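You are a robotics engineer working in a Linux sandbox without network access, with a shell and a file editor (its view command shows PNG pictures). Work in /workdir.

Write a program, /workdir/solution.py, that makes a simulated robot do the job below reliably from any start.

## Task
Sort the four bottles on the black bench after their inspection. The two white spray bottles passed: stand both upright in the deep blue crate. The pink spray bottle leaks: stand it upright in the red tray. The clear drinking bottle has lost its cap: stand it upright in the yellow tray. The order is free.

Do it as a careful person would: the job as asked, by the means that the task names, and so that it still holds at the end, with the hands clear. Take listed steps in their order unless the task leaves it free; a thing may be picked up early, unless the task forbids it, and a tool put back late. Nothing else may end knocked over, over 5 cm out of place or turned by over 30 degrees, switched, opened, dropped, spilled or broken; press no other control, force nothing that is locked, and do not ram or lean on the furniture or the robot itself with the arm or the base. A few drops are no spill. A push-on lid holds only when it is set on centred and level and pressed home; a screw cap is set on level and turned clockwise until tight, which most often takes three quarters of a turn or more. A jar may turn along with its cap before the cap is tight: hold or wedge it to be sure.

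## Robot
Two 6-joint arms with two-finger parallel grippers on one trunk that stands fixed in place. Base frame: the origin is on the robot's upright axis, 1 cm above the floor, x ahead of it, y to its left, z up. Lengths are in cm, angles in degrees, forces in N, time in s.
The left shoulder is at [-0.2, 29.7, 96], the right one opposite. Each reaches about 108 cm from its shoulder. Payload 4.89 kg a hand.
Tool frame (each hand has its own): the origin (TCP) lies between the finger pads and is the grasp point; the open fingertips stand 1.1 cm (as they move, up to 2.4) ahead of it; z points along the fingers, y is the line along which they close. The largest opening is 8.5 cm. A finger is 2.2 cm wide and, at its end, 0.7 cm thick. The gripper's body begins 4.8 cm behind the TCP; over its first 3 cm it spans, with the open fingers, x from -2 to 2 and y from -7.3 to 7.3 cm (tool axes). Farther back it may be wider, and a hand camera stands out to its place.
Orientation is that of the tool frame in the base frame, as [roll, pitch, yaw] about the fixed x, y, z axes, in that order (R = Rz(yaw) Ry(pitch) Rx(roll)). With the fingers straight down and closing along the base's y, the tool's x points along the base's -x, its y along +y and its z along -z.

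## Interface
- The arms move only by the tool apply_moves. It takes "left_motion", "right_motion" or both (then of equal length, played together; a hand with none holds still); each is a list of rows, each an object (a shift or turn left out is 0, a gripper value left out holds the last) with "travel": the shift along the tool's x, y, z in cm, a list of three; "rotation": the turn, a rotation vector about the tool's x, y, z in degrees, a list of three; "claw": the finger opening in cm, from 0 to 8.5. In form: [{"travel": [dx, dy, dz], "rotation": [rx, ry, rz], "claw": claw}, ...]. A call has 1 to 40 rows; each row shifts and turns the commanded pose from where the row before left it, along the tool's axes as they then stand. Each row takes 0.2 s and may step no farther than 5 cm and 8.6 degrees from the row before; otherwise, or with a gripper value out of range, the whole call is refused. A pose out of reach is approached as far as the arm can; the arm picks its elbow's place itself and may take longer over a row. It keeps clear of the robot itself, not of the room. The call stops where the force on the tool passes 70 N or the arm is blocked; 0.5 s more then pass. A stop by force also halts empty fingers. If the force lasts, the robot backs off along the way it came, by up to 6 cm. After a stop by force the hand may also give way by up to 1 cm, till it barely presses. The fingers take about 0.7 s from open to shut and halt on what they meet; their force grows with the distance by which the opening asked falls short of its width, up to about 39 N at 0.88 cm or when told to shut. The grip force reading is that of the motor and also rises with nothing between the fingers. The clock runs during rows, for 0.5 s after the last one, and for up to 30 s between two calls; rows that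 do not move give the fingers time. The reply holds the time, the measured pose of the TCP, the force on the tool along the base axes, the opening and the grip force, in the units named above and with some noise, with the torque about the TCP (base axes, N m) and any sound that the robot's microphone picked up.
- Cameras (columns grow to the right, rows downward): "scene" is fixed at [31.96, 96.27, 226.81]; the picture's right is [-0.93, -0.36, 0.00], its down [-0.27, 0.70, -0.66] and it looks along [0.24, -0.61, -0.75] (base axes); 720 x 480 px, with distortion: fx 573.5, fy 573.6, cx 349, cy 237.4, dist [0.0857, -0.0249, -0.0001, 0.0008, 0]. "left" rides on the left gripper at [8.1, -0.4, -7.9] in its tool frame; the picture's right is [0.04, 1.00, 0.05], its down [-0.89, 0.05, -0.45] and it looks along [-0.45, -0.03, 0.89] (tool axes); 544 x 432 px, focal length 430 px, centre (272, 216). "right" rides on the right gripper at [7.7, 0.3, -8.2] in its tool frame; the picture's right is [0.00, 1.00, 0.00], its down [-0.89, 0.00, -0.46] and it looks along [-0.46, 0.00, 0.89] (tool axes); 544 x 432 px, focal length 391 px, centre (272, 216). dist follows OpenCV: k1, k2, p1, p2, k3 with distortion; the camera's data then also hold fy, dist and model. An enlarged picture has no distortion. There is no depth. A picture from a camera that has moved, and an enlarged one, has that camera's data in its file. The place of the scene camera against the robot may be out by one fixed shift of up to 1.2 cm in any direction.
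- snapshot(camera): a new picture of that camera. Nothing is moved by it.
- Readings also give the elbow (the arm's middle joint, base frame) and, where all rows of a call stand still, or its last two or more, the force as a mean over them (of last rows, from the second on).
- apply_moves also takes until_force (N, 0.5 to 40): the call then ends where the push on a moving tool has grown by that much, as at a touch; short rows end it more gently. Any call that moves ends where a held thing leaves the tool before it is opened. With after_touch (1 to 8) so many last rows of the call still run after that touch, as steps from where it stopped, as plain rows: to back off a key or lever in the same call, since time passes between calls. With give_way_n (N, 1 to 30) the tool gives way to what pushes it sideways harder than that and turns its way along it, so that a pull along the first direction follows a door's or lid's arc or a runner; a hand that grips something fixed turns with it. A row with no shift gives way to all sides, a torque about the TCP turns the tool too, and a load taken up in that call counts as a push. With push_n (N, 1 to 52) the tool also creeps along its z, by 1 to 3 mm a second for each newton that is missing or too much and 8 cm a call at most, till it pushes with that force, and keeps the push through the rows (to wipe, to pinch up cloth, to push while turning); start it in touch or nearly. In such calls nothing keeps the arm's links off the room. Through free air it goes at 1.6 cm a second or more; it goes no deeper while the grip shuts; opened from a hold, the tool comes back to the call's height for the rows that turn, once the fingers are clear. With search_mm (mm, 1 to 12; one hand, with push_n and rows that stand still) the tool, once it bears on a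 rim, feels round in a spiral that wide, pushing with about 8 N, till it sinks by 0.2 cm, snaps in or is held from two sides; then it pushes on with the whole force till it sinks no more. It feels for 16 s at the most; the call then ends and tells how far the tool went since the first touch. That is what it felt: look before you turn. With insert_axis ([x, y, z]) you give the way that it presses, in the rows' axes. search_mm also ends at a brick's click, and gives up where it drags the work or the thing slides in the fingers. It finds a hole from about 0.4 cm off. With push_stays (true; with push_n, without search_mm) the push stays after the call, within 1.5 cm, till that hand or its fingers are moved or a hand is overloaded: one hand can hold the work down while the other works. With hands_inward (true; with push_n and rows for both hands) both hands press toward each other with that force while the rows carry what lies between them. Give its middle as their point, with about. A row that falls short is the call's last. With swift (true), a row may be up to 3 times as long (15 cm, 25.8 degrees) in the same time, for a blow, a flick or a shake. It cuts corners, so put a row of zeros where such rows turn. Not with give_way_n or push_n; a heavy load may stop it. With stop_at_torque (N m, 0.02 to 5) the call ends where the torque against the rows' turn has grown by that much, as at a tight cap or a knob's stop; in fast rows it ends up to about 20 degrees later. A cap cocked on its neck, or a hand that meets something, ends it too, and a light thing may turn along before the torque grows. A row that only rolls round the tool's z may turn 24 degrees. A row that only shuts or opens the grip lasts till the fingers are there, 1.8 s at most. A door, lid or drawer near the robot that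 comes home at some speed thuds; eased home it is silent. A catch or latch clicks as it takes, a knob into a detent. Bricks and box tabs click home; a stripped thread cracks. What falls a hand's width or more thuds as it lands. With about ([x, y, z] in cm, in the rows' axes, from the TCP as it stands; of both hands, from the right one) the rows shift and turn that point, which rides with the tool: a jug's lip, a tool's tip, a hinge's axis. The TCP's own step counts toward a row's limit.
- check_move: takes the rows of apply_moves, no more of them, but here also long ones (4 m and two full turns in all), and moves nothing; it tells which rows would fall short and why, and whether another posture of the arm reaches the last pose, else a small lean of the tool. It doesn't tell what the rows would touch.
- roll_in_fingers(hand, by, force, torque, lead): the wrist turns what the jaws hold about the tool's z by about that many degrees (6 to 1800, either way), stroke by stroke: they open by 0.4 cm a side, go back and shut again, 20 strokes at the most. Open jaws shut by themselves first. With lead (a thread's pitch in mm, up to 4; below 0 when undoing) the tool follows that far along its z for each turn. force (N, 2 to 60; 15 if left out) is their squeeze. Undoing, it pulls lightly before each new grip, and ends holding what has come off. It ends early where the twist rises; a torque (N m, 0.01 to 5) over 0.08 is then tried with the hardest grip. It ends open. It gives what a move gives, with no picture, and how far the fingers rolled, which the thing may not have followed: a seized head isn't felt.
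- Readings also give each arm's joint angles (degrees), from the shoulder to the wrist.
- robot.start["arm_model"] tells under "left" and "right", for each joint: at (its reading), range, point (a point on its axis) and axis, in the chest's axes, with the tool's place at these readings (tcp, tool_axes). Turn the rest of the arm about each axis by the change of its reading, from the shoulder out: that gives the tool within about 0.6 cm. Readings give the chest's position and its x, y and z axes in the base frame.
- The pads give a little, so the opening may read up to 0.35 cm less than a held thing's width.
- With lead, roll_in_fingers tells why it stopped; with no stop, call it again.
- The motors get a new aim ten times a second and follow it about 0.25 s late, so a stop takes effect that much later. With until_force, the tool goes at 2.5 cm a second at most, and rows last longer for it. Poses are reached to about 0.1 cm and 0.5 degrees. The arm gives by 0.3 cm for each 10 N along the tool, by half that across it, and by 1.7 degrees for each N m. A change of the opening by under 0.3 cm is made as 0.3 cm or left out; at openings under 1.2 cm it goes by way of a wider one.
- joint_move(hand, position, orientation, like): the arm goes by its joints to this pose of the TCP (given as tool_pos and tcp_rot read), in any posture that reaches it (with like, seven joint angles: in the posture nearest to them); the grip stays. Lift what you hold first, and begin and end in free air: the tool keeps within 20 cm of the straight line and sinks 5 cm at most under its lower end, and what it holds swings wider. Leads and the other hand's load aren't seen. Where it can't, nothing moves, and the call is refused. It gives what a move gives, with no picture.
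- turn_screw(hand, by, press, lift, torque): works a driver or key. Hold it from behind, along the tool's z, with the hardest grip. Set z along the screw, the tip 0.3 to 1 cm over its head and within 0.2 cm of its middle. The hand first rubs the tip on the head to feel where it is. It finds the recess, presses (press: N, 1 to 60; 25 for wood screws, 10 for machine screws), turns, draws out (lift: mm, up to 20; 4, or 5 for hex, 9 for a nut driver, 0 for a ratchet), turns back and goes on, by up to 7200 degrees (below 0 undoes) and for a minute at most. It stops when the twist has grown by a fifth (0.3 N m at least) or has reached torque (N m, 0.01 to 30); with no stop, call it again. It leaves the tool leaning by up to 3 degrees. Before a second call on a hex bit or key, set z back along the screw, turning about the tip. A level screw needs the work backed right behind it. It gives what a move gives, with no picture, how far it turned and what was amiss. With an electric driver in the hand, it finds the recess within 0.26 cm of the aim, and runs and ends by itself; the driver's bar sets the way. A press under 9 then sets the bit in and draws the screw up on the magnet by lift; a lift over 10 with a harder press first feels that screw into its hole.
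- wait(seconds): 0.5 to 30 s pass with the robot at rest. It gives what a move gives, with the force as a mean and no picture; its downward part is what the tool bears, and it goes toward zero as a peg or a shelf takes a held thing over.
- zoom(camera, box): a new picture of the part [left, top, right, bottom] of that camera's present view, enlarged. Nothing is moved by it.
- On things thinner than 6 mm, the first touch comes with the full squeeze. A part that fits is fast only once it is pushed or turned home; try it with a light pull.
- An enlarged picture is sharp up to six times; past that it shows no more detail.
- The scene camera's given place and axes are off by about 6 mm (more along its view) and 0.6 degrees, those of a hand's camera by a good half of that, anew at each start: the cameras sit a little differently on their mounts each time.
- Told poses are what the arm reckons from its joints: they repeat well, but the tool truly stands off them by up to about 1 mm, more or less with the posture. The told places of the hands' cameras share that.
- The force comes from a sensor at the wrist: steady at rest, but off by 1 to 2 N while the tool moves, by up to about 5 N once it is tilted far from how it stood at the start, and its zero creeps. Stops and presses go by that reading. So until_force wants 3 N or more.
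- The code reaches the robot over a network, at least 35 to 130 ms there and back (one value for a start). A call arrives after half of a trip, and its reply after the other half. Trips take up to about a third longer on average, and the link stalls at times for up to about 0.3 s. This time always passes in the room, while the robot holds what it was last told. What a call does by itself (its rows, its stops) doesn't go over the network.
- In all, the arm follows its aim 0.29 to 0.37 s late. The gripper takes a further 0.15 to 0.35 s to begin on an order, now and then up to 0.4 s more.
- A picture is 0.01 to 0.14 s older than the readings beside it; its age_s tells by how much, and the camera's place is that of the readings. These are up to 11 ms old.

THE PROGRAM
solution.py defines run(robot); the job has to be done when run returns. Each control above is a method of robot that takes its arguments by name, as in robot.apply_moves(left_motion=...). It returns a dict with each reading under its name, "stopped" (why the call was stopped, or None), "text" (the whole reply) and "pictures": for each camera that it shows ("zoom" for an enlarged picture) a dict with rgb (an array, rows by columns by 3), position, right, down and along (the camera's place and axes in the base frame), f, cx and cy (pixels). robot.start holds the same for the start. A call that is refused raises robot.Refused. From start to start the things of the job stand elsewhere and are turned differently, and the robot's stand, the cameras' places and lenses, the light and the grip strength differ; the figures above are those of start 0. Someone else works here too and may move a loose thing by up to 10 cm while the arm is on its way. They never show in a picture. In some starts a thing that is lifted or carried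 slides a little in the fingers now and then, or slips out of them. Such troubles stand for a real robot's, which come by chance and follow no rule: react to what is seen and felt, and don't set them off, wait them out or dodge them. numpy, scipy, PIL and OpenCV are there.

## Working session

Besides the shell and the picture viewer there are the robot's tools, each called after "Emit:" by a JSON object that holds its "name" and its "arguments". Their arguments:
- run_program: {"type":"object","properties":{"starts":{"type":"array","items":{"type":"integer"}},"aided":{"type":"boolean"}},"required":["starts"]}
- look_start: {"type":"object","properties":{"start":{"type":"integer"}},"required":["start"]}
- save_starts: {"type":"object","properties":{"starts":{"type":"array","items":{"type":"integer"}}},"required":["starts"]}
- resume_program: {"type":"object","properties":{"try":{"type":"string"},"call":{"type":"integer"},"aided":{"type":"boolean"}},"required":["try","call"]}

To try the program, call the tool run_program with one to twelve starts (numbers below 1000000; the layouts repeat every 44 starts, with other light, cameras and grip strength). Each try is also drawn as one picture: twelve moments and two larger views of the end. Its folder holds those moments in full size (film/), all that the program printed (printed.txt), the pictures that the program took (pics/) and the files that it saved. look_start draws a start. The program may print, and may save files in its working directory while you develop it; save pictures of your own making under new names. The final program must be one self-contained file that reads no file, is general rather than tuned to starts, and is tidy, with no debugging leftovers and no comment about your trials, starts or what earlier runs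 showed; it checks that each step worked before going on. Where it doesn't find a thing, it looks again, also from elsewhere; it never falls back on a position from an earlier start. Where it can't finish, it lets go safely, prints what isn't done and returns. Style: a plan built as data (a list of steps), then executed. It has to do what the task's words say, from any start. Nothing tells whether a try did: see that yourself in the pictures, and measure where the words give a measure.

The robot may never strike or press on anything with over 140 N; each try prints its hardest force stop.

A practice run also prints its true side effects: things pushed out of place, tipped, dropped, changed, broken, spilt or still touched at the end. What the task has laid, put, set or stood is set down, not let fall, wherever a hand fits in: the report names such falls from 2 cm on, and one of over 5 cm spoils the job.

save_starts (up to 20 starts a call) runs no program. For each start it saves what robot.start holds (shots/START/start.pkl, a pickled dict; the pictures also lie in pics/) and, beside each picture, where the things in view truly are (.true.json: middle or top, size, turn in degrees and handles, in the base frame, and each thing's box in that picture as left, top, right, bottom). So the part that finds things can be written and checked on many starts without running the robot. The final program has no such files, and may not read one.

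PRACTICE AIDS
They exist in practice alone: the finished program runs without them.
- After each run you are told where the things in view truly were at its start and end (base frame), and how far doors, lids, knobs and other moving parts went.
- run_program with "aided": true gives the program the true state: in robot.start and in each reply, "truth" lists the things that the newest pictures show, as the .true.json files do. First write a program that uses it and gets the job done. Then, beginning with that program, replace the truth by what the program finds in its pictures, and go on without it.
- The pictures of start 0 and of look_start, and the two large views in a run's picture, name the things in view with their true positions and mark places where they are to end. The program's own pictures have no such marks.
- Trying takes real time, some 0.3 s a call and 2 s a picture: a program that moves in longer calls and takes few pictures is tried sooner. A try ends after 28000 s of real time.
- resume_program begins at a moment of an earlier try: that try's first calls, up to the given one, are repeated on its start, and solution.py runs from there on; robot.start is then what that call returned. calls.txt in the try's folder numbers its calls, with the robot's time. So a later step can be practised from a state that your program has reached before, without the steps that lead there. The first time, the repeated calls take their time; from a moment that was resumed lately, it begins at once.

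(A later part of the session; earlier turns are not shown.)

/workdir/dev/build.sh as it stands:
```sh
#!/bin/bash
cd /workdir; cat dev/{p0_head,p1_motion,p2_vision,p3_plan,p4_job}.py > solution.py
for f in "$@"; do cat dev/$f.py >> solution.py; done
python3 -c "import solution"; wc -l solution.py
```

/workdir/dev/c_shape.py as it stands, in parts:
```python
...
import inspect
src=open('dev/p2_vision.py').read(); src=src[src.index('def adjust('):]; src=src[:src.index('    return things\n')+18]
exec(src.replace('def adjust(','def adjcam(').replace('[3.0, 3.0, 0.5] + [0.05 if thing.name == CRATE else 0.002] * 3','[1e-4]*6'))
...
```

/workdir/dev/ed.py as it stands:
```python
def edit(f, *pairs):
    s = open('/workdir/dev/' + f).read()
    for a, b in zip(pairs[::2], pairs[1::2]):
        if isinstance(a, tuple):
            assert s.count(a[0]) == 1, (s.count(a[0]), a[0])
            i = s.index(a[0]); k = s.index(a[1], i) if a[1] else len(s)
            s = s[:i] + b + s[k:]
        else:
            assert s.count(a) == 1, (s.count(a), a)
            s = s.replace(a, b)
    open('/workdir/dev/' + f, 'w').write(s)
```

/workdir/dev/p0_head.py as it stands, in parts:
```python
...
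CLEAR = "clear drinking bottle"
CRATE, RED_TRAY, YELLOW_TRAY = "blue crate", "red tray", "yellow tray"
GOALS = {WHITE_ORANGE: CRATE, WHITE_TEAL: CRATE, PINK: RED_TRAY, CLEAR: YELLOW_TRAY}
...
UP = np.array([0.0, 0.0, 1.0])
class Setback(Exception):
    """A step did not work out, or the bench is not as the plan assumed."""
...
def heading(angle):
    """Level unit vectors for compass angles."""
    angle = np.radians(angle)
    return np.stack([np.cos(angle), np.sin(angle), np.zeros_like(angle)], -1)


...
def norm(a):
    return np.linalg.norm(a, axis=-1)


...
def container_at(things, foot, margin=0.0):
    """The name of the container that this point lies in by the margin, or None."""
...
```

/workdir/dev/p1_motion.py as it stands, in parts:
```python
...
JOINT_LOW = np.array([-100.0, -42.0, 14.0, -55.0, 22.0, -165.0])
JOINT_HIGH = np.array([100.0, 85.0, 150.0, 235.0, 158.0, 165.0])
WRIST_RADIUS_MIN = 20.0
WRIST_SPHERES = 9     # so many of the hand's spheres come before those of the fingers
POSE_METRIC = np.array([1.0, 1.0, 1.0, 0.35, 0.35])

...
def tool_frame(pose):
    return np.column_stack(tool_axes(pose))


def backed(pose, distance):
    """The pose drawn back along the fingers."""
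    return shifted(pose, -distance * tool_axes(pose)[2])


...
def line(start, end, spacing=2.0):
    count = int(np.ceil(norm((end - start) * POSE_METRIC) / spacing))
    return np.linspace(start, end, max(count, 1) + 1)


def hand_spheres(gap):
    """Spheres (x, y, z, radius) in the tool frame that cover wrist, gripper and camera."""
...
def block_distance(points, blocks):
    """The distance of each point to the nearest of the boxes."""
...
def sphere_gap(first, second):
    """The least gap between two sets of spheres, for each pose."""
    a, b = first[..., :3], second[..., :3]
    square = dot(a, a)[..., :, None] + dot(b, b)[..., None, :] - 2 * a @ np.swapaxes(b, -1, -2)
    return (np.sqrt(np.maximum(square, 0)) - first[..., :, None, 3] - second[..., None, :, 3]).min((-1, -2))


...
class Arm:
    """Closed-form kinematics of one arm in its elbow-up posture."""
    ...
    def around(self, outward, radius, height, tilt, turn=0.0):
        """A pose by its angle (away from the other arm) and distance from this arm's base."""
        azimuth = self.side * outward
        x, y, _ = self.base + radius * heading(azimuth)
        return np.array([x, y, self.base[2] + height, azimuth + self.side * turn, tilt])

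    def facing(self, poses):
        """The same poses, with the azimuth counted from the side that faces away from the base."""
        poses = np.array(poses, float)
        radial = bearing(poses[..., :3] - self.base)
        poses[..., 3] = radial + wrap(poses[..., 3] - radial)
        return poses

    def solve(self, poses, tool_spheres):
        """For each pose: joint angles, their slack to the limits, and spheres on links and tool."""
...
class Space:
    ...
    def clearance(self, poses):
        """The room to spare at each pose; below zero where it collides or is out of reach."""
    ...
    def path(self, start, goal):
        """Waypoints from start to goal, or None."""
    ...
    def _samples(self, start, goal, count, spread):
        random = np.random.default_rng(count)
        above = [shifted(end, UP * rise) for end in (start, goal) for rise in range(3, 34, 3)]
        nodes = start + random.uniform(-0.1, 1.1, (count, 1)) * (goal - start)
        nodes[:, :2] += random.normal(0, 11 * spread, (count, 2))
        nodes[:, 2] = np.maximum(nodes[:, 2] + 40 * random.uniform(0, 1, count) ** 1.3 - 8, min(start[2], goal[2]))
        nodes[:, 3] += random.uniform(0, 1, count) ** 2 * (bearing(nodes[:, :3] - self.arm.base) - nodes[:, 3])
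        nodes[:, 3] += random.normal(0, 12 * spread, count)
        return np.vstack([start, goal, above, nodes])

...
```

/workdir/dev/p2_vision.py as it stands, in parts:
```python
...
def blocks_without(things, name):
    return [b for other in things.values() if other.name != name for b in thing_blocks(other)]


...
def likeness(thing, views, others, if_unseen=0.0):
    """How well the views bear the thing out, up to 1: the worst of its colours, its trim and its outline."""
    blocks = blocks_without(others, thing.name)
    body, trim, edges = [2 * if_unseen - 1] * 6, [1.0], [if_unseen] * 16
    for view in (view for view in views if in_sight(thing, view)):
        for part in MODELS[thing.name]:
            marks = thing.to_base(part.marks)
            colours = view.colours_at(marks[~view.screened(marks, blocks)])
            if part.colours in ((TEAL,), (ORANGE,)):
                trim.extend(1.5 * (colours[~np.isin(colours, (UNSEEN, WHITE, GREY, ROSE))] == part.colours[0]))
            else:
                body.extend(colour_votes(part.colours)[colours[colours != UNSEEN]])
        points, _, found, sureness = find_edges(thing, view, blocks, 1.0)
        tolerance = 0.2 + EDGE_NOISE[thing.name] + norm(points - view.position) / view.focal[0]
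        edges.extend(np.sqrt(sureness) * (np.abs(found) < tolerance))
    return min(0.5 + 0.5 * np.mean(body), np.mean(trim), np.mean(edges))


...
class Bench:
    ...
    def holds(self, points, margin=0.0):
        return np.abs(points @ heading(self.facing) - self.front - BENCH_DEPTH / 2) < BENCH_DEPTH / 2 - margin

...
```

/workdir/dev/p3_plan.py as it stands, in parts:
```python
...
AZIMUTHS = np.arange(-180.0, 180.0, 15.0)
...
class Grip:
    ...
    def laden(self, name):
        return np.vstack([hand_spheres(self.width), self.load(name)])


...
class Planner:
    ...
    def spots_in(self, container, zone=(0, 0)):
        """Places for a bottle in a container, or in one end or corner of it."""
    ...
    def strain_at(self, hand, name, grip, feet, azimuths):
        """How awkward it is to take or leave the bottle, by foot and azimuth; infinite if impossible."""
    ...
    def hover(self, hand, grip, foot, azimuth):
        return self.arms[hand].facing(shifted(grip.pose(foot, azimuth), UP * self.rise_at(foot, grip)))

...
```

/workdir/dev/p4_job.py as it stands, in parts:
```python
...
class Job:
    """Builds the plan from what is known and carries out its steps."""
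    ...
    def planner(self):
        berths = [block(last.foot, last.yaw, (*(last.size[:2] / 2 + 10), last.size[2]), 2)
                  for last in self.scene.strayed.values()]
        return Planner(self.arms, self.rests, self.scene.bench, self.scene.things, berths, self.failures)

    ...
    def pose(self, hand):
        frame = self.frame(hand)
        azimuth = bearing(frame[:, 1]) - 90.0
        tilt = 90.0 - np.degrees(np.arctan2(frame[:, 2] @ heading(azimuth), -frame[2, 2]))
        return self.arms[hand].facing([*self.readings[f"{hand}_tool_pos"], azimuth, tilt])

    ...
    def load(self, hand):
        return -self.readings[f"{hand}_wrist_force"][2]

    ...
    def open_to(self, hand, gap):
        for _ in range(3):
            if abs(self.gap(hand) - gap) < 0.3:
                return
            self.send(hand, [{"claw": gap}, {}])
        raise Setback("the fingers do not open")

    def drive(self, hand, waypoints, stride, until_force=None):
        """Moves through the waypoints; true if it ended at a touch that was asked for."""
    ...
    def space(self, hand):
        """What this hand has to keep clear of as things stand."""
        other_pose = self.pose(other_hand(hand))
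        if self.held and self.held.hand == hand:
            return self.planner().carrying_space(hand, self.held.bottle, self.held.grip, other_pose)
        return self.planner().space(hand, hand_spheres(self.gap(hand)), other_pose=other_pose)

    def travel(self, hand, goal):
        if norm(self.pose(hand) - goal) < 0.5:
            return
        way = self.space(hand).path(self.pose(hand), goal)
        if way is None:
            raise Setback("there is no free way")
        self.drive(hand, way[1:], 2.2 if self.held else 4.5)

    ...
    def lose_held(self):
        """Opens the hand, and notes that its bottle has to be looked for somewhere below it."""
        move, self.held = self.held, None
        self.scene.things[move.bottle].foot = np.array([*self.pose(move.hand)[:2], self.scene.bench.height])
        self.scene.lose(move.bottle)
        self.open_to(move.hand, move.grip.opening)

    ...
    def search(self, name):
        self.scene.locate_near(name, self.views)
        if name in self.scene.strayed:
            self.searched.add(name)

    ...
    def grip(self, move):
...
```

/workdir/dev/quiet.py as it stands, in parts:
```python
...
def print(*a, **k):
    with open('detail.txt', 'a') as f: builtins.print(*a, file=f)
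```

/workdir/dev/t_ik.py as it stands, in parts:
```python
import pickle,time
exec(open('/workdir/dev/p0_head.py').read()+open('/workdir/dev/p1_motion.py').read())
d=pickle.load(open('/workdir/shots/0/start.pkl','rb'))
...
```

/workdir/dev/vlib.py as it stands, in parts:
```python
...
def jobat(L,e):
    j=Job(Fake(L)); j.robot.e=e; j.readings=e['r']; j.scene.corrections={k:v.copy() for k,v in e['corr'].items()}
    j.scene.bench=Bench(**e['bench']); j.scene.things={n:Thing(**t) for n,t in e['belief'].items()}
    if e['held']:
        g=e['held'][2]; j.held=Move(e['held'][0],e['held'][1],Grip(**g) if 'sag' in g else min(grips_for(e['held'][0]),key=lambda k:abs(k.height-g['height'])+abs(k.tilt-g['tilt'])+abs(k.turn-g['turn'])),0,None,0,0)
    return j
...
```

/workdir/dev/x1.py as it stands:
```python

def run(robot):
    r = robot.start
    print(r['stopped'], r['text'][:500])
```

```bash
cd /workdir && sed -i "s/\[:500\]/[480:]/" dev/x1.py && dev/build.sh x1
```

```text
1683 solution.py
```

Emit:
{"name": "resume_program", "arguments": {"try": "013_start2", "call": 119}}

```text
start 2: the program ran to its end; ended at 271 s after 0 calls; force stops 0; side effects: none; picture: runs/015_start2/film.png
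truly, at the start (base frame, cm): spray bottle middle [73.1, -29.4, 111.9], turned -104.0 degrees; parts tray middle [76.4, -48.4, 101.1], turned 166.0 degrees; spray bottle middle [62.4, -30.6, 111.9], turned 99.0 degrees; grey tote middle [85.8, 22.0, 106.9], turned 4.0 degrees; spray bottle middle [91.9, -7.8, 111.9], turned 32.0 degrees; water bottle middle [102.9, -21.8, 109.0], turned -146.0 degrees; parts tray middle [50.8, -2.0, 101.1], turned -51.0 degrees; second spray bottle trigger middle [63.0, -34.2, 120.9], turned to -0.0 degrees (shut 0.0, open 20.0)
truly, at the end (base frame, cm): spray bottle middle [76.7, -48.4, 112.3], turned 177.0 degrees; parts tray middle [76.4, -48.4, 101.1], turned 166.0 degrees; spray bottle middle [79.7, 15.5, 112.3], turned 29.0 degrees; grey tote middle [85.8, 22.0, 106.9], turned 4.0 degrees; spray bottle middle [91.9, -7.8, 111.9], turned 32.0 degrees; water bottle middle [102.9, -21.8, 109.0], turned -146.0 degrees; parts tray middle [50.8, -2.0, 101.1], turned -51.0 degrees; spray bottle trigger middle [80.4, -48.5, 121.3], turned to -0.0 degrees (shut 0.0, open 20.0); third spray bottle trigger middle [88.7, -9.8, 120.9], turned to -0.0 degrees (shut 0.0, open 20.0); tool holder middle [75.2, -62.1, 106.0], turned -72.0 degrees; tool holder middle [70.9, -70.7, 106.2], turned -63.0 degrees
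truly, parts that move: second spray bottle trigger turns from 0 (shut) to 20 (open) degrees: -0 at the start, -0 to -0 on the way, -0 at the end; spray bottle trigger turns from 0 (shut) to 20 (open) degrees: -0 at the start, -0 to -0 on the way, -0 at the end; third spray bottle trigger turns from 0 (shut) to 20 (open) degrees: -0 at the start, -0 to -0 on the way, -0 at the end
None  0.1
right_joint angles: [11.7, 27.3, 0.0, 63.3, 103.6, 149.7, 74.8]
right_elbow: [24.9, -37.4, 133.81]
right hand out of reach, approached as far as the arm can: row 4 (row 4: the arm would meet the robot's body; short by 0.5 cm and 2.0 degrees)
right joints allow a turn about the tool's z of: [100.0, 0.0]
chest position: [0.0, -0.0, 95.99]
chest axes: [[1.0, 0.0, 0.0001], [0.0, 1.0, 0.0], [-0.0001, 0.0, 1.0]]
```

```bash
cd /workdir && python3 - <<'E'
exec(open('/workdir/dev/vlib.py').read())
L=pickle.load(open('runs/013_start2/log.pkl','rb')); e=L['log'][45]; j=jobat(L,e); arm=j.arms['right']
P=np.array([[76.4,-39.2,123.22,-90,29.7],[76.8,-37,123.5,-80,29.5],[77.19,-34.88,123.79,-70.6,29.4],[77.3,-34.4,123.85,-68.6,29.4],[77.7,-32.4,124,-60,29.4]])
J,s,A,T=arm.solve(P,hand_spheres(7.0))
for k in range(len(P)):
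    D=norm(T[k,:,None,:3]-A[k,None,:19,:3])-T[k,:,None,3]-A[k,None,:19,3]
    print(J[k].round(),[(i,int(D[i].argmin()),round(float(D[i].min()),1)) for i in (2,3,4,6,7,12,16)])
E
cat > dev/x1.py <<'E'

def run(robot):
    import pickle
    j = Job(robot); rng = np.random.default_rng(0); out = []
    hand = 'right'; arm = j.arms[hand]
    j.open_to(hand, 7.0)
    j.drive('left', [j.rests['left']], 4.5)
    start = arm.around(0, 60, 45, 50); j.drive(hand, [start], 4.5)
    while len(out) < 160:
        goal = arm.around(rng.uniform(-25, 25), rng.uniform(35, 85), rng.uniform(15, 50), rng.uniform(15, 60), rng.choice([-1, 1]) * rng.uniform(50, 135))
        P = np.linspace(start, goal, 31); J, s, A, T = arm.solve(P, hand_spheres(7.0))
        if s.min() < 0: continue
        rows = [{'travel': (tool_frame(a).T @ (b - a)[:3]).tolist(), 'rotation': Rotation.from_matrix(tool_frame(a).T @ tool_frame(b)).as_rotvec(degrees=True).tolist()} for a, b in zip(P[:-1], P[1:])]
        out.append((P, robot.check_move(right_motion=rows)['text']))
    pickle.dump(out, open('cm.pkl', 'wb'))
E
dev/build.sh x1
```

```text
[  8.  36.  44.  65. 149. 106.] [(2, 18, 3.5), (3, 18, 2.7), (4, 18, 3.2), (6, 18, 12.3), (7, 18, 10.1), (12, 17, 5.3), (16, 17, 10.7)]
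[ 10.  30.  55.  85. 150.  90.] [(2, 18, 3.4), (3, 18, 2.7), (4, 18, 3.1), (6, 18, 11.0), (7, 18, 9.1), (12, 17, 3.7), (16, 17, 11.4)]
[ 12.  27.  63. 104. 150.  75.] [(2, 18, 3.5), (3, 18, 2.7), (4, 18, 3.2), (6, 18, 9.8), (7, 18, 8.2), (12, 17, 2.9), (16, 17, 12.0)]
[ 12.  27.  65. 108. 149.  71.] [(2, 18, 3.5), (3, 18, 2.7), (4, 18, 3.2), (6, 18, 9.6), (7, 18, 8.0), (12, 17, 2.9), (16, 17, 12.1)]
[ 13.  25.  70. 122. 146.  58.] [(2, 18, 3.6), (3, 18, 3.0), (4, 18, 3.5), (6, 18, 8.7), (7, 18, 7.4), (12, 17, 3.1), (16, 17, 12.8)]
1694 solution.py
```

Emit:
{"name": "run_program", "arguments": {"starts": [0], "aided": true}}

```text
start 0: the program ran to its end; ended at 19 s after 163 calls; force stops 0; side effects: none; picture: runs/016_start0/film.png
truly, at the start (base frame, cm): spray bottle middle [77.3, -6.4, 110.5], turned -26.0 degrees; parts tray middle [95.3, -33.6, 99.8], turned 173.0 degrees; spray bottle middle [53.9, -0.6, 110.5], turned -136.0 degrees; grey tote middle [81.3, 38.1, 105.5], turned -11.0 degrees; spray bottle middle [76.2, -47.8, 110.5], turned -17.0 degrees; water bottle middle [90.8, -7.5, 107.7], turned 56.0 degrees; parts tray middle [50.9, 31.6, 99.8], turned 90.0 degrees; second spray bottle trigger middle [56.5, 2.0, 119.5], turned to -0.0 degrees (shut 0.0, open 20.0); spray bottle trigger middle [74.0, -4.8, 119.5], turned to -0.0 degrees (shut 0.0, open 20.0)
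truly, at the end (base frame, cm): spray bottle middle [77.3, -6.4, 110.5], turned -26.0 degrees; parts tray middle [95.3, -33.6, 99.8], turned 173.0 degrees; spray bottle middle [53.9, -0.6, 110.5], turned -136.0 degrees; grey tote middle [81.3, 38.1, 105.5], turned -11.0 degrees; spray bottle middle [76.2, -47.8, 110.5], turned -17.0 degrees; water bottle middle [90.8, -7.5, 107.7], turned 56.0 degrees; parts tray middle [50.9, 31.6, 99.8], turned 90.0 degrees; third spray bottle trigger middle [72.7, -46.8, 119.5], turned to -0.0 degrees (shut 0.0, open 20.0); tool holder middle [62.2, -38.2, 104.7], turned -50.0 degrees; tool holder middle [57.9, -50.6, 104.9], turned -121.0 degrees; tool holder middle [58.8, -59.3, 105.1], turned -100.0 degrees; spray bottle trigger middle [74.0, -4.8, 119.5], turned to -0.0 degrees (shut 0.0, open 20.0)
truly, parts that move: second spray bottle trigger turns from 0 (shut) to 20 (open) degrees: -0 at the start, -0 to -0 on the way, -0 at the end; spray bottle trigger turns from 0 (shut) to 20 (open) degrees: -0 at the start, -0 to -0 on the way, -0 at the end; third spray bottle trigger turns from 0 (shut) to 20 (open) degrees: -0 at the start, -0 to -0 on the way, -0 at the end
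```

```bash
cd /workdir && python3 - <<'E'
exec(open('/workdir/dev/vlib.py').read())
import re
L=pickle.load(open('runs/013_start2/log.pkl','rb')); arm=Arm('right',L['start'])
O=pickle.load(open('runs/016_start0/cm.pkl','rb')); good=[];bad=[]
for P,t in O:
    J,s,A,T=arm.solve(P,hand_spheres(7.0))
    F=np.column_stack([J[:,2:],sphere_gap(T[:,3:],A[:,:16]),sphere_gap(T[:,5:],A[:,16:19]),sphere_gap(T[:,:3],A[:,:16])])
    m=re.search(r'row (\d+)',t)
    if m: k=int(m.group(1)); bad.append(F[k]); good+=list(F[:k]); why=t
    else: good+=list(F)
good=np.array(good);bad=np.array(bad); print(why[:200]); print(bad[np.argsort(bad[:,2])].round(1)); print(len(good),good.min(0),good.max(0)); g=good[good[:,2]>146]; print(len(g),g[np.argsort(-g[:,2])][:8].round(1))
E
```

```text
right hand would fall short: row 26, 27, 28, 29, 30 (row 26: the arm would meet the robot's body; short by 0.4 cm and 3.0 degrees; another posture of the arm reaches the last pose)
[[121.5 130.3 148.7  60.   11.2   2.7  11.7]
 [ 90.9 117.7 149.4  71.8  10.9   2.9  11.9]
 [ 97.3 128.1 149.5  54.3  11.    2.4  11.7]
 [ 96.4 103.8 149.6  62.8  10.1   2.5  12. ]
 [ 60.3 103.4 150.   62.3  10.1   2.4  12. ]
 [100.3 101.1 150.1  74.8  10.    2.9  12. ]
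 [106.7 116.8 150.2  70.7  10.7   2.7  11.9]
 [ 62.8 104.5 150.6  60.3  10.    2.3  12. ]
 [ 87.4 109.7 150.7  70.1  10.3   2.5  12. ]
 [ 78.9  95.7 151.4  69.    9.4   2.3  11.9]
 [ 64.9  86.  151.5  76.9   8.7   2.6  11.8]
 [121.8 159.  151.9  37.    9.9   2.3  10. ]]
4897 [  16.53   -2.17   22.81 -164.59   -0.4     0.57    6.62] [134.5  166.31 153.92 162.05  20.04  20.59  13.98]
103 [[ 48.6  55.6 153.9 110.6   6.4   2.   10.4]
 [ 53.9  64.6 153.9 103.2   7.2   2.6  10.9]
 [ 80.8  62.7 153.6 102.3   6.9   2.6  10.8]
 [ 42.4  46.4 153.6 117.9   5.7   1.6   9.9]
 [ 78.   53.6 153.5 111.2   6.2   2.   10.3]
 [ 58.5  73.3 153.5  95.7   7.8   3.2  11.3]
 [ 83.3  71.9 153.1  93.3   7.6   3.3  11.3]
 [ 75.3  45.  153.  119.7   5.6   1.5   9.8]]
```

```bash
cd /workdir && python3 - <<'E'
exec(open('/workdir/dev/ed.py').read())
edit('p1_motion.py','235.0, 158.0','235.0, 144.0',
'''        random = np.random.default_rng(count)
''','''        random = RANDOM
''','POSE_METRIC = np','RANDOM = np.random.default_rng(0)\nPOSE_METRIC = np')
s=open('dev/p1_motion.py').read().replace('        random = RANDOM\n','').replace(' random.uniform',' RANDOM.uniform').replace(' random.normal',' RANDOM.normal'); open('dev/p1_motion.py','w').write(s)
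edit('p2_vision.py','* 6, [1.0],','* 6, [1.0] * 2,')
E
cat > dev/topple.py <<'E'


# ---- practice-only: lay bottles over on purpose to exercise the recovery
_done = set(); _carry = Job.carry
def _topple(j, move):
    kind = move.bottle == CLEAR
    if kind in _done: return _carry(j, move)
    rng = np.random.default_rng(int(abs(move.spot[0]) * 1000)); P = j.planner(); h = move.hand; arm = j.arms[h]
    crate = GOALS[move.bottle] == CRATE and rng.uniform() < 0.4
    spots = P.spots_in(CRATE) if crate else j.scene.bench.bare
    for _ in range(1500):
        spot = spots[rng.integers(len(spots))]; az = rng.choice(AZIMUTHS); lean = rng.choice([-36., 45.])
        if not crate and (abs(spot @ heading(j.scene.bench.facing + 90) + 10) > 40 or container_at(j.scene.things, spot, -6)): continue
        pts = spot + UP * 3 + np.arange(0, 22. if kind or crate else 28.)[:, None] * heading(az) * np.sign(lean)
        if block_distance(pts, blocks_without(j.scene.things, move.bottle) + j.scene.bench.clutter).min() < 5.5 or not j.scene.bench.holds(pts, 3).all(): continue
        if not np.isfinite(P.strain_at(h, move.bottle, move.grip, spot[None], np.array([az]))[0, 0]): continue
        p = arm.facing(move.grip.pose(spot + UP * (2.6 if move.grip.turn or kind else 4), az, lean)); hov = P.hover(h, move.grip, spot, az)
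        way = np.vstack([line(hov, p), backed(p, 12)])
        if P.space(h, hand_spheres(8.5), move.bottle).clearance(way).min() < 1 or P.space(h, move.grip.laden(move.bottle), move.bottle, bench_top=False).clearance(way[:-1]).min() < 0 or not j.space(h).path(j.pose(h), hov): continue
        break
    else: return _carry(j, move)
    _done.add(kind)
    j.travel(h, hov); j.drive(h, [p], 1.5)
    j.lose_held(); j.open_to(h, 8.5); j.drive(h, [backed(p, 12)], 2.0)
    raise Setback('TEST topple')
Job.carry = _topple
E
dev/build.sh topple hook
```

```text
1757 solution.py
```

Emit:
{"name": "run_program", "arguments": {"starts": [2,3,4,6,8]}}

```text
start 2: the program crashed; ended at 177 s after 77 calls; force stops 0; side effects: spray cleaner tipped; spray cleaner was dropped, not set down; spray bottle was let fall 9 cm into its place; picture: runs/017_start2/film.png
truly, at the start (base frame, cm): spray bottle middle [73.1, -29.4, 111.9], turned -104.0 degrees; parts tray middle [76.4, -48.4, 101.1], turned 166.0 degrees; spray bottle middle [62.4, -30.6, 111.9], turned 99.0 degrees; grey tote middle [85.8, 22.0, 106.9], turned 4.0 degrees; spray bottle middle [91.9, -7.8, 111.9], turned 32.0 degrees; water bottle middle [102.9, -21.8, 109.0], turned -146.0 degrees; parts tray middle [50.8, -2.0, 101.1], turned -51.0 degrees; second spray bottle trigger middle [63.0, -34.2, 120.9], turned to -0.0 degrees (shut 0.0, open 20.0)
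truly, at the end (base frame, cm): spray bottle middle [80.1, -26.2, 101.1], turned -92.0 degrees; parts tray middle [76.4, -48.4, 101.1], turned 166.0 degrees; spray bottle middle [91.8, 28.3, 112.3], turned -180.0 degrees; grey tote middle [85.8, 22.0, 106.9], turned 4.0 degrees; spray bottle middle [91.9, -7.8, 111.9], turned 32.0 degrees; water bottle middle [102.9, -21.8, 109.0], turned -146.0 degrees; parts tray middle [50.8, -2.0, 101.1], turned -51.0 degrees; third spray bottle trigger middle [88.7, -9.8, 120.9], turned to -0.0 degrees (shut 0.0, open 20.0); spray bottle trigger middle [89.3, -22.8, 100.9], turned to -0.0 degrees (shut 0.0, open 20.0); tool holder middle [75.2, -62.1, 106.0], turned -72.0 degrees
truly, parts that move: second spray bottle trigger turns from 0 (shut) to 20 (open) degrees: -0 at the start, -0 to -0 on the way, -0 at the end; spray bottle trigger turns from 0 (shut) to 20 (open) degrees: -0 at the start, -0 to -0 on the way, -0 at the end; third spray bottle trigger turns from 0 (shut) to 20 (open) degrees: -0 at the start, -0 to -0 on the way, -0 at the end
Traceback (most recent call last):
  File "solution.py", line 1734, in g
    out = f(j, *a)
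  File "solution.py", line 1704, in _topple
    raise Setback('TEST topple')
<run_path>.Setback: TEST topple

During handling of the above exception, another exception occurred:

Traceback (most recent call last):
  File "solution.py", line 1756, in run
    try: _run(R())
         ~~~~^^^^^
  File "solution.py", line 1673, in run
    job.execute(steps)
    ~~~~~~~~~~~^^^^^^^
  File "solution.py", line 1416, in execute
    getattr(self, action)(*arguments)
    ~~~~~~~~~~~~~~~~~~~~~^^^^^^^^^^^^
  File "solution.py", line 1742, in g
    dt = _time.process_time() - t
                                ^
UnboundLocalError: cannot access local variable 't' where it is not associated with a value

start 3: the program crashed; ended at 128 s after 59 calls; force stops 0; side effects: spray cleaner tipped; picture: runs/017_start3/film.png
truly, at the start (base frame, cm): spray bottle middle [74.8, -8.5, 111.6], turned 9.0 degrees; parts tray middle [63.8, 12.6, 100.8], turned 154.0 degrees; spray bottle middle [44.0, -11.1, 111.6], turned -78.0 degrees; grey tote middle [88.4, 34.2, 106.6], turned 169.0 degrees; spray bottle middle [47.1, -22.7, 111.6], turned -41.0 degrees; water bottle middle [92.2, -2.4, 108.7], turned 144.0 degrees; parts tray middle [81.5, -42.0, 100.8], turned 69.0 degrees; third spray bottle trigger middle [44.3, -20.3, 120.6], turned to -0.0 degrees (shut 0.0, open 20.0); second spray bottle trigger middle [43.2, -7.5, 120.6], turned to -0.0 degrees (shut 0.0, open 20.0); spray bottle trigger middle [71.2, -9.1, 120.6], turned to -0.0 degrees (shut 0.0, open 20.0)
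truly, at the end (base frame, cm): spray bottle middle [61.2, -18.7, 100.8], turned 35.0 degrees; parts tray middle [63.8, 12.6, 100.8], turned 154.0 degrees; spray bottle middle [44.0, -11.1, 111.6], turned -78.0 degrees; grey tote middle [88.4, 34.2, 106.6], turned 169.0 degrees; spray bottle middle [47.1, -22.7, 111.6], turned -41.0 degrees; water bottle middle [92.2, -2.4, 108.7], turned 144.0 degrees; parts tray middle [81.5, -42.0, 100.8], turned 69.0 degrees; spray bottle trigger middle [63.3, -28.2, 100.6], turned to -0.0 degrees (shut 0.0, open 20.0); tool holder middle [48.7, -42.4, 105.7], turned -117.0 degrees
truly, parts that move: third spray bottle trigger turns from 0 (shut) to 20 (open) degrees: -0 at the start, -0 to -0 on the way, -0 at the end; second spray bottle trigger turns from 0 (shut) to 20 (open) degrees: -0 at the start, -0 to -0 on the way, -0 at the end; spray bottle trigger turns from 0 (shut) to 20 (open) degrees: -0 at the start, -0 to -0 on the way, -0 at the end
Traceback (most recent call last):
  File "solution.py", line 1734, in g
    out = f(j, *a)
  File "solution.py", line 1704, in _topple
    raise Setback('TEST topple')
<run_path>.Setback: TEST topple

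During handling of the above exception, another exception occurred:

Traceback (most recent call last):
  File "solution.py", line 1756, in run
    try: _run(R())
         ~~~~^^^^^
  File "solution.py", line 1673, in run
    job.execute(steps)
    ~~~~~~~~~~~^^^^^^^
  File "solution.py", line 1416, in execute
    getattr(self, action)(*arguments)
    ~~~~~~~~~~~~~~~~~~~~~^^^^^^^^^^^^
  File "solution.py", line 1742, in g
    dt = _time.process_time() - t
                                ^
UnboundLocalError: cannot access local variable 't' where it is not associated with a value

start 4: the program crashed; ended at 172 s after 77 calls; force stops 0; side effects: spray cleaner tipped; picture: runs/017_start4/film.png
truly, at the start (base frame, cm): spray bottle middle [82.2, -42.1, 111.0], turned -132.0 degrees; parts tray middle [94.1, -18.7, 100.3], turned 30.0 degrees; spray bottle middle [73.5, -1.7, 111.0], turned 15.0 degrees; grey tote middle [79.8, 37.1, 106.2], turned -3.0 degrees; spray bottle middle [51.5, -11.5, 111.0], turned 107.0 degrees; water bottle middle [94.4, 3.4, 108.2], turned -128.0 degrees; parts tray middle [68.1, 10.6, 100.3], turned 16.0 degrees; third spray bottle trigger middle [52.6, -15.0, 120.1], turned to -0.0 degrees (shut 0.0, open 20.0); second spray bottle trigger middle [69.9, -2.6, 120.1], turned to -0.0 degrees (shut 0.0, open 20.0)
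truly, at the end (base frame, cm): spray bottle middle [71.6, -9.9, 100.3], turned -44.0 degrees; parts tray middle [94.1, -18.7, 100.3], turned 30.0 degrees; spray bottle middle [86.0, 36.2, 111.4], turned 78.0 degrees; grey tote middle [79.8, 37.1, 106.2], turned -3.0 degrees; spray bottle middle [51.5, -11.5, 111.0], turned 107.0 degrees; water bottle middle [94.4, 3.4, 108.2], turned -128.0 degrees; parts tray middle [68.1, 10.6, 100.3], turned 16.0 degrees; spray bottle trigger middle [75.3, -0.9, 100.3], turned to -0.0 degrees (shut 0.0, open 20.0); tool holder middle [61.2, -44.5, 105.2], turned -111.0 degrees; tool holder middle [67.4, -51.1, 105.4], turned -55.0 degrees
truly, parts that move: third spray bottle trigger turns from 0 (shut) to 20 (open) degrees: -0 at the start, -0 to -0 on the way, -0 at the end; second spray bottle trigger turns from 0 (shut) to 20 (open) degrees: -0 at the start, -0 to -0 on the way, -0 at the end; spray bottle trigger turns from 0 (shut) to 20 (open) degrees: -0 at the start, -0 to -0 on the way, -0 at the end
Traceback (most recent call last):
  File "solution.py", line 1734, in g
    out = f(j, *a)
  File "solution.py", line 1704, in _topple
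    raise Setback('TEST topple')
<run_path>.Setback: TEST topple

During handling of the above exception, another exception occurred:

Traceback (most recent call last):
  File "solution.py", line 1756, in run
    try: _run(R())
         ~~~~^^^^^
  File "solution.py", line 1673, in run
    job.execute(steps)
    ~~~~~~~~~~~^^^^^^^
  File "solution.py", line 1416, in execute
    getattr(self, action)(*arguments)
    ~~~~~~~~~~~~~~~~~~~~~^^^^^^^^^^^^
  File "solution.py", line 1742, in g
    dt = _time.process_time() - t
                                ^
UnboundLocalError: cannot access local variable 't' where it is not associated with a value

start 6: the program crashed; ended at 165 s after 74 calls; force stops 0; side effects: spray cleaner tipped; picture: runs/017_start6/film.png
truly, at the start (base frame, cm): spray bottle middle [44.4, -14.7, 110.8], turned 30.0 degrees; parts tray middle [91.8, -10.5, 100.1], turned -148.0 degrees; spray bottle middle [61.7, -36.4, 110.8], turned 83.0 degrees; grey tote middle [75.9, 37.8, 106.8], turned -4.0 degrees; spray bottle middle [73.4, -3.1, 110.8], turned 52.0 degrees; water bottle middle [94.6, 9.3, 108.0], turned 119.0 degrees; parts tray middle [57.3, 14.7, 100.1], turned -3.0 degrees; spray bottle trigger middle [41.3, -16.5, 119.8], turned to -0.0 degrees (shut 0.0, open 20.0); tool holder middle [47.1, -35.4, 105.0], turned -139.0 degrees; third spray bottle trigger middle [71.2, -6.0, 119.8], turned to -0.0 degrees (shut 0.0, open 20.0)
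truly, at the end (base frame, cm): spray bottle middle [68.4, -25.3, 100.0], turned 60.0 degrees; parts tray middle [91.8, -10.5, 100.1], turned -148.0 degrees; spray bottle middle [61.7, -36.4, 110.8], turned 83.0 degrees; grey tote middle [75.9, 37.8, 106.8], turned -4.0 degrees; spray bottle middle [81.9, 37.1, 111.2], turned 62.0 degrees; water bottle middle [94.6, 9.3, 108.0], turned 119.0 degrees; parts tray middle [57.3, 14.7, 100.1], turned -3.0 degrees; second spray bottle trigger middle [61.3, -40.0, 119.8], turned to -0.0 degrees (shut 0.0, open 20.0); tool holder middle [47.1, -35.4, 105.0], turned -139.0 degrees; spray bottle trigger middle [74.4, -33.0, 99.8], turned to -0.0 degrees (shut 0.0, open 20.0); tool holder middle [51.9, -49.8, 105.2], turned -144.0 degrees; tool holder middle [42.7, -52.7, 105.4], turned -138.0 degrees
truly, parts that move: spray bottle trigger turns from 0 (shut) to 20 (open) degrees: -0 at the start, -0 to -0 on the way, -0 at the end; third spray bottle trigger turns from 0 (shut) to 20 (open) degrees: -0 at the start, -0 to -0 on the way, -0 at the end; second spray bottle trigger turns from 0 (shut) to 20 (open) degrees: -0 at the start, -0 to -0 on the way, -0 at the end
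Traceback (most recent call last):
  File "solution.py", line 1734, in g
    out = f(j, *a)
  File "solution.py", line 1704, in _topple
    raise Setback('TEST topple')
<run_path>.Setback: TEST topple

During handling of the above exception, another exception occurred:

Traceback (most recent call last):
  File "solution.py", line 1756, in run
    try: _run(R())
         ~~~~^^^^^
  File "solution.py", line 1673, in run
    job.execute(steps)
    ~~~~~~~~~~~^^^^^^^
  File "solution.py", line 1416, in execute
    getattr(self, action)(*arguments)
    ~~~~~~~~~~~~~~~~~~~~~^^^^^^^^^^^^
  File "solution.py", line 1742, in g
    dt = _time.process_time() - t
                                ^
UnboundLocalError: cannot access local variable 't' where it is not associated with a value

start 8: the program crashed; ended at 116 s after 58 calls; force stops 0; side effects: spray cleaner tipped; picture: runs/017_start8/film.png
truly, at the start (base frame, cm): spray bottle middle [63.9, -46.9, 112.1], turned 151.0 degrees; parts tray middle [89.8, -50.7, 101.3], turned -46.0 degrees; spray bottle middle [49.4, -37.5, 112.1], turned 128.0 degrees; grey tote middle [74.0, 33.1, 107.3], turned 10.0 degrees; spray bottle middle [73.3, -0.8, 112.1], turned -18.0 degrees; water bottle middle [64.8, -15.1, 109.2], turned 130.0 degrees; parts tray middle [55.8, 1.1, 101.3], turned -8.0 degrees; second spray bottle trigger middle [51.7, -40.4, 121.1], turned to -0.0 degrees (shut 0.0, open 20.0)
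truly, at the end (base frame, cm): spray bottle middle [71.3, -62.9, 101.3], turned 32.0 degrees; parts tray middle [89.8, -50.7, 101.3], turned -46.0 degrees; spray bottle middle [49.4, -37.5, 112.1], turned 128.0 degrees; grey tote middle [74.0, 33.1, 107.3], turned 10.0 degrees; spray bottle middle [73.3, -0.8, 112.1], turned -18.0 degrees; water bottle middle [64.8, -15.1, 109.2], turned 130.0 degrees; parts tray middle [55.8, 1.1, 101.3], turned -8.0 degrees; second spray bottle trigger middle [51.7, -40.4, 121.1], turned to -0.0 degrees (shut 0.0, open 20.0); tool holder middle [61.9, -70.0, 106.6], turned -32.0 degrees; tool holder middle [53.8, -62.3, 106.4], turned -139.0 degrees; spray bottle trigger middle [72.9, -72.5, 101.1], turned to -0.0 degrees (shut 0.0, open 20.0); tool holder middle [50.9, -53.5, 106.2], turned -63.0 degrees; tool holder middle [53.4, -78.2, 106.8], turned -81.0 degrees; tool holder middle [52.7, -89.1, 107.0], turned -102.0 degrees
truly, parts that move: second spray bottle trigger turns from 0 (shut) to 20 (open) degrees: -0 at the start, -0 to -0 on the way, -0 at the end; spray bottle trigger turns from 0 (shut) to 20 (open) degrees: -0 at the start, -0 to -0 on the way, -0 at the end; third spray bottle trigger turns from 0 (shut) to 20 (open) degrees: -0 at the start, -0 to -0 on the way, -0 at the end
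Traceback (most recent call last):
  File "solution.py", line 1734, in g
    out = f(j, *a)
  File "solution.py", line 1704, in _topple
    raise Setback('TEST topple')
<run_path>.Setback: TEST topple

During handling of the above exception, another exception occurred:

Traceback (most recent call last):
  File "solution.py", line 1756, in run
    try: _run(R())
         ~~~~^^^^^
  File "solution.py", line 1673, in run
    job.execute(steps)
    ~~~~~~~~~~~^^^^^^^
  File "solution.py", line 1416, in execute
    getattr(self, action)(*arguments)
    ~~~~~~~~~~~~~~~~~~~~~^^^^^^^^^^^^
  File "solution.py", line 1742, in g
    dt = _time.process_time() - t
                                ^
UnboundLocalError: cannot access local variable 't' where it is not associated with a value
```

```bash
cd /workdir; cat dev/hook.py; cat dev/topple.py; cat dev/build.sh; wc -l dev/p*.py
```

```text
# ---- practice-only recorder
import pickle as _pk, time as _time
_run = run
def _note(*a):
    with open('detail.txt', 'a') as f: print(*a, file=f)
_S = {PINK:'pink',WHITE_ORANGE:'w-or',WHITE_TEAL:'w-tl',CLEAR:'clear',CRATE:'crate',RED_TRAY:'red',YELLOW_TRAY:'yel'}
def run(robot):
    import copy
    log = []; cur = [None]; lines = []
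    snap = robot.snapshot
    class R:
        Refused = robot.Refused
        start = robot.start
        def __getattr__(s, k): return getattr(robot, k)
        def snapshot(s, camera):
            r = snap(camera=camera); j = cur[0]
            p = dict(r['pictures'][camera]); p['rgb'] = cv2.imencode('.png', p['rgb'])[1]
            log.append(dict(cam=camera, tag=cur[1], pic=p, truth=r.get('truth'), held=j.held and (j.held.bottle, j.held.hand, vars(j.held.grip)),
                 r={k: v for k, v in j.readings.items() if k not in ('pictures', 'truth', 'arm_model')},
                 corr=copy.deepcopy(j.scene.corrections), bench=copy.deepcopy(vars(j.scene.bench)), belief={n: copy.deepcopy(vars(t)) for n, t in j.scene.things.items()}))
            return r
    def wrapped(name):
        f = getattr(Job, name)
        def g(j, *a):
            cur[:] = [j, name]; t = _time.process_time()
            try:
                out = f(j, *a)
                if name == 'plan' and globals().get('SURVEY_ONLY') and j.surveys and not j.scene.missing(): j.look('scene'); return []
                return out
            except Setback as t:
                if 'short' in str(t) or 'stopped' in str(t): _note('TEXT', j.readings['text'][:700].replace(chr(10), ' '))
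                raise
            finally:
                m = a[0] if a and isinstance(a[0], Move) else None
                dt = _time.process_time() - t
                if m:
                    p = j.pose(m.hand); x = ''
                    tr = [t for t in j.readings.get('truth') or [] if t['name'] in ('spray bottle', 'water bottle')]
                    if tr and name != 'confirm':
                        b = min(tr, key=lambda t: norm(np.array(t['centre'][:2]) - p[:2])); c = np.array([*b['centre'][:2], b['foot_top_z'][0] + m.grip.height])
                        if b['name'] == 'spray bottle': c += 0.28 * heading(b['yaw'])
                        x = 'off %s tilt %s h %.1f' % (((c - backed(p, -PAD_AHEAD)[:3]) @ upright(p[3])).round(1), b['tilt'], b['foot_top_z'][0] - j.scene.bench.height)
                    if name == 'approach': _note(_S[m.bottle], m.hand, 'h%.1f turn%d tilt%d' % (m.grip.height, m.grip.turn, m.grip.tilt), 'az %d>%d' % (wrap(m.azimuth), m.end_azimuth), m.spot.round(), 'cost %.1f' % m.cost, 'lean', m.end_lean)
                    _note('  ', name, j.readings['clock'], 'pic', len(log), 'gap', j.gap(m.hand), 'F', j.readings[m.hand + '_wrist_force'], 'h %.1f' % (backed(p, -PAD_AHEAD)[2] - j.scene.bench.height - m.grip.height), x)
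                elif name in ('plan', 'survey', 'search'): _note(name, a, j.readings['clock'], 'cpu %.1f' % dt, 'missing', [_S[n] for n in j.scene.missing()], [(_S[n], t.foot.round(1), round(t.lean), round(bearing(t.axes[:, 2]))) for n, t in j.scene.things.items() if t.fallen or n in a])
        setattr(Job, name, g)
    for n in 'plan survey search view_from view_scene approach grip lift carry set_down release confirm inspect swing let_go'.split():
        if hasattr(Job, n): wrapped(n)
    try: _run(R())
    finally: _pk.dump(dict(log=log, start=dict(robot.start)), open('log.pkl', 'wb'))


# ---- practice-only: lay bottles over on purpose to exercise the recovery
_done = set(); _carry = Job.carry
def _topple(j, move):
    kind = move.bottle == CLEAR
    if kind in _done: return _carry(j, move)
    rng = np.random.default_rng(int(abs(move.spot[0]) * 1000)); P = j.planner(); h = move.hand; arm = j.arms[h]
    crate = GOALS[move.bottle] == CRATE and rng.uniform() < 0.4
    spots = P.spots_in(CRATE) if crate else j.scene.bench.bare
    for _ in range(1500):
        spot = spots[rng.integers(len(spots))]; az = rng.choice(AZIMUTHS); lean = rng.choice([-36., 45.])
        if not crate and (abs(spot @ heading(j.scene.bench.facing + 90) + 10) > 40 or container_at(j.scene.things, spot, -6)): continue
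        pts = spot + UP * 3 + np.arange(0, 22. if kind or crate else 28.)[:, None] * heading(az) * np.sign(lean)
        if block_distance(pts, blocks_without(j.scene.things, move.bottle) + j.scene.bench.clutter).min() < 5.5 or not j.scene.bench.holds(pts, 3).all(): continue
        if not np.isfinite(P.strain_at(h, move.bottle, move.grip, spot[None], np.array([az]))[0, 0]): continue
        p = arm.facing(move.grip.pose(spot + UP * (2.6 if move.grip.turn or kind else 4), az, lean)); hov = P.hover(h, move.grip, spot, az)
        way = np.vstack([line(hov, p), backed(p, 12)])
        if P.space(h, hand_spheres(8.5), move.bottle).clearance(way).min() < 1 or P.space(h, move.grip.laden(move.bottle), move.bottle, bench_top=False).clearance(way[:-1]).min() < 0 or not j.space(h).path(j.pose(h), hov): continue
        break
    else: return _carry(j, move)
    _done.add(kind)
    j.travel(h, hov); j.drive(h, [p], 1.5)
    j.lose_held(); j.open_to(h, 8.5); j.drive(h, [backed(p, 12)], 2.0)
    raise Setback('TEST topple')
Job.carry = _topple
#!/bin/bash
cd /workdir; cat dev/{p0_head,p1_motion,p2_vision,p3_plan,p4_job}.py > solution.py
for f in "$@"; do cat dev/$f.py >> solution.py; done
python3 -c "import solution"; wc -l solution.py
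  115 dev/p0_head.py
  300 dev/p1_motion.py
  527 dev/p2_vision.py
  366 dev/p3_plan.py
  371 dev/p4_job.py
 1679 total
```

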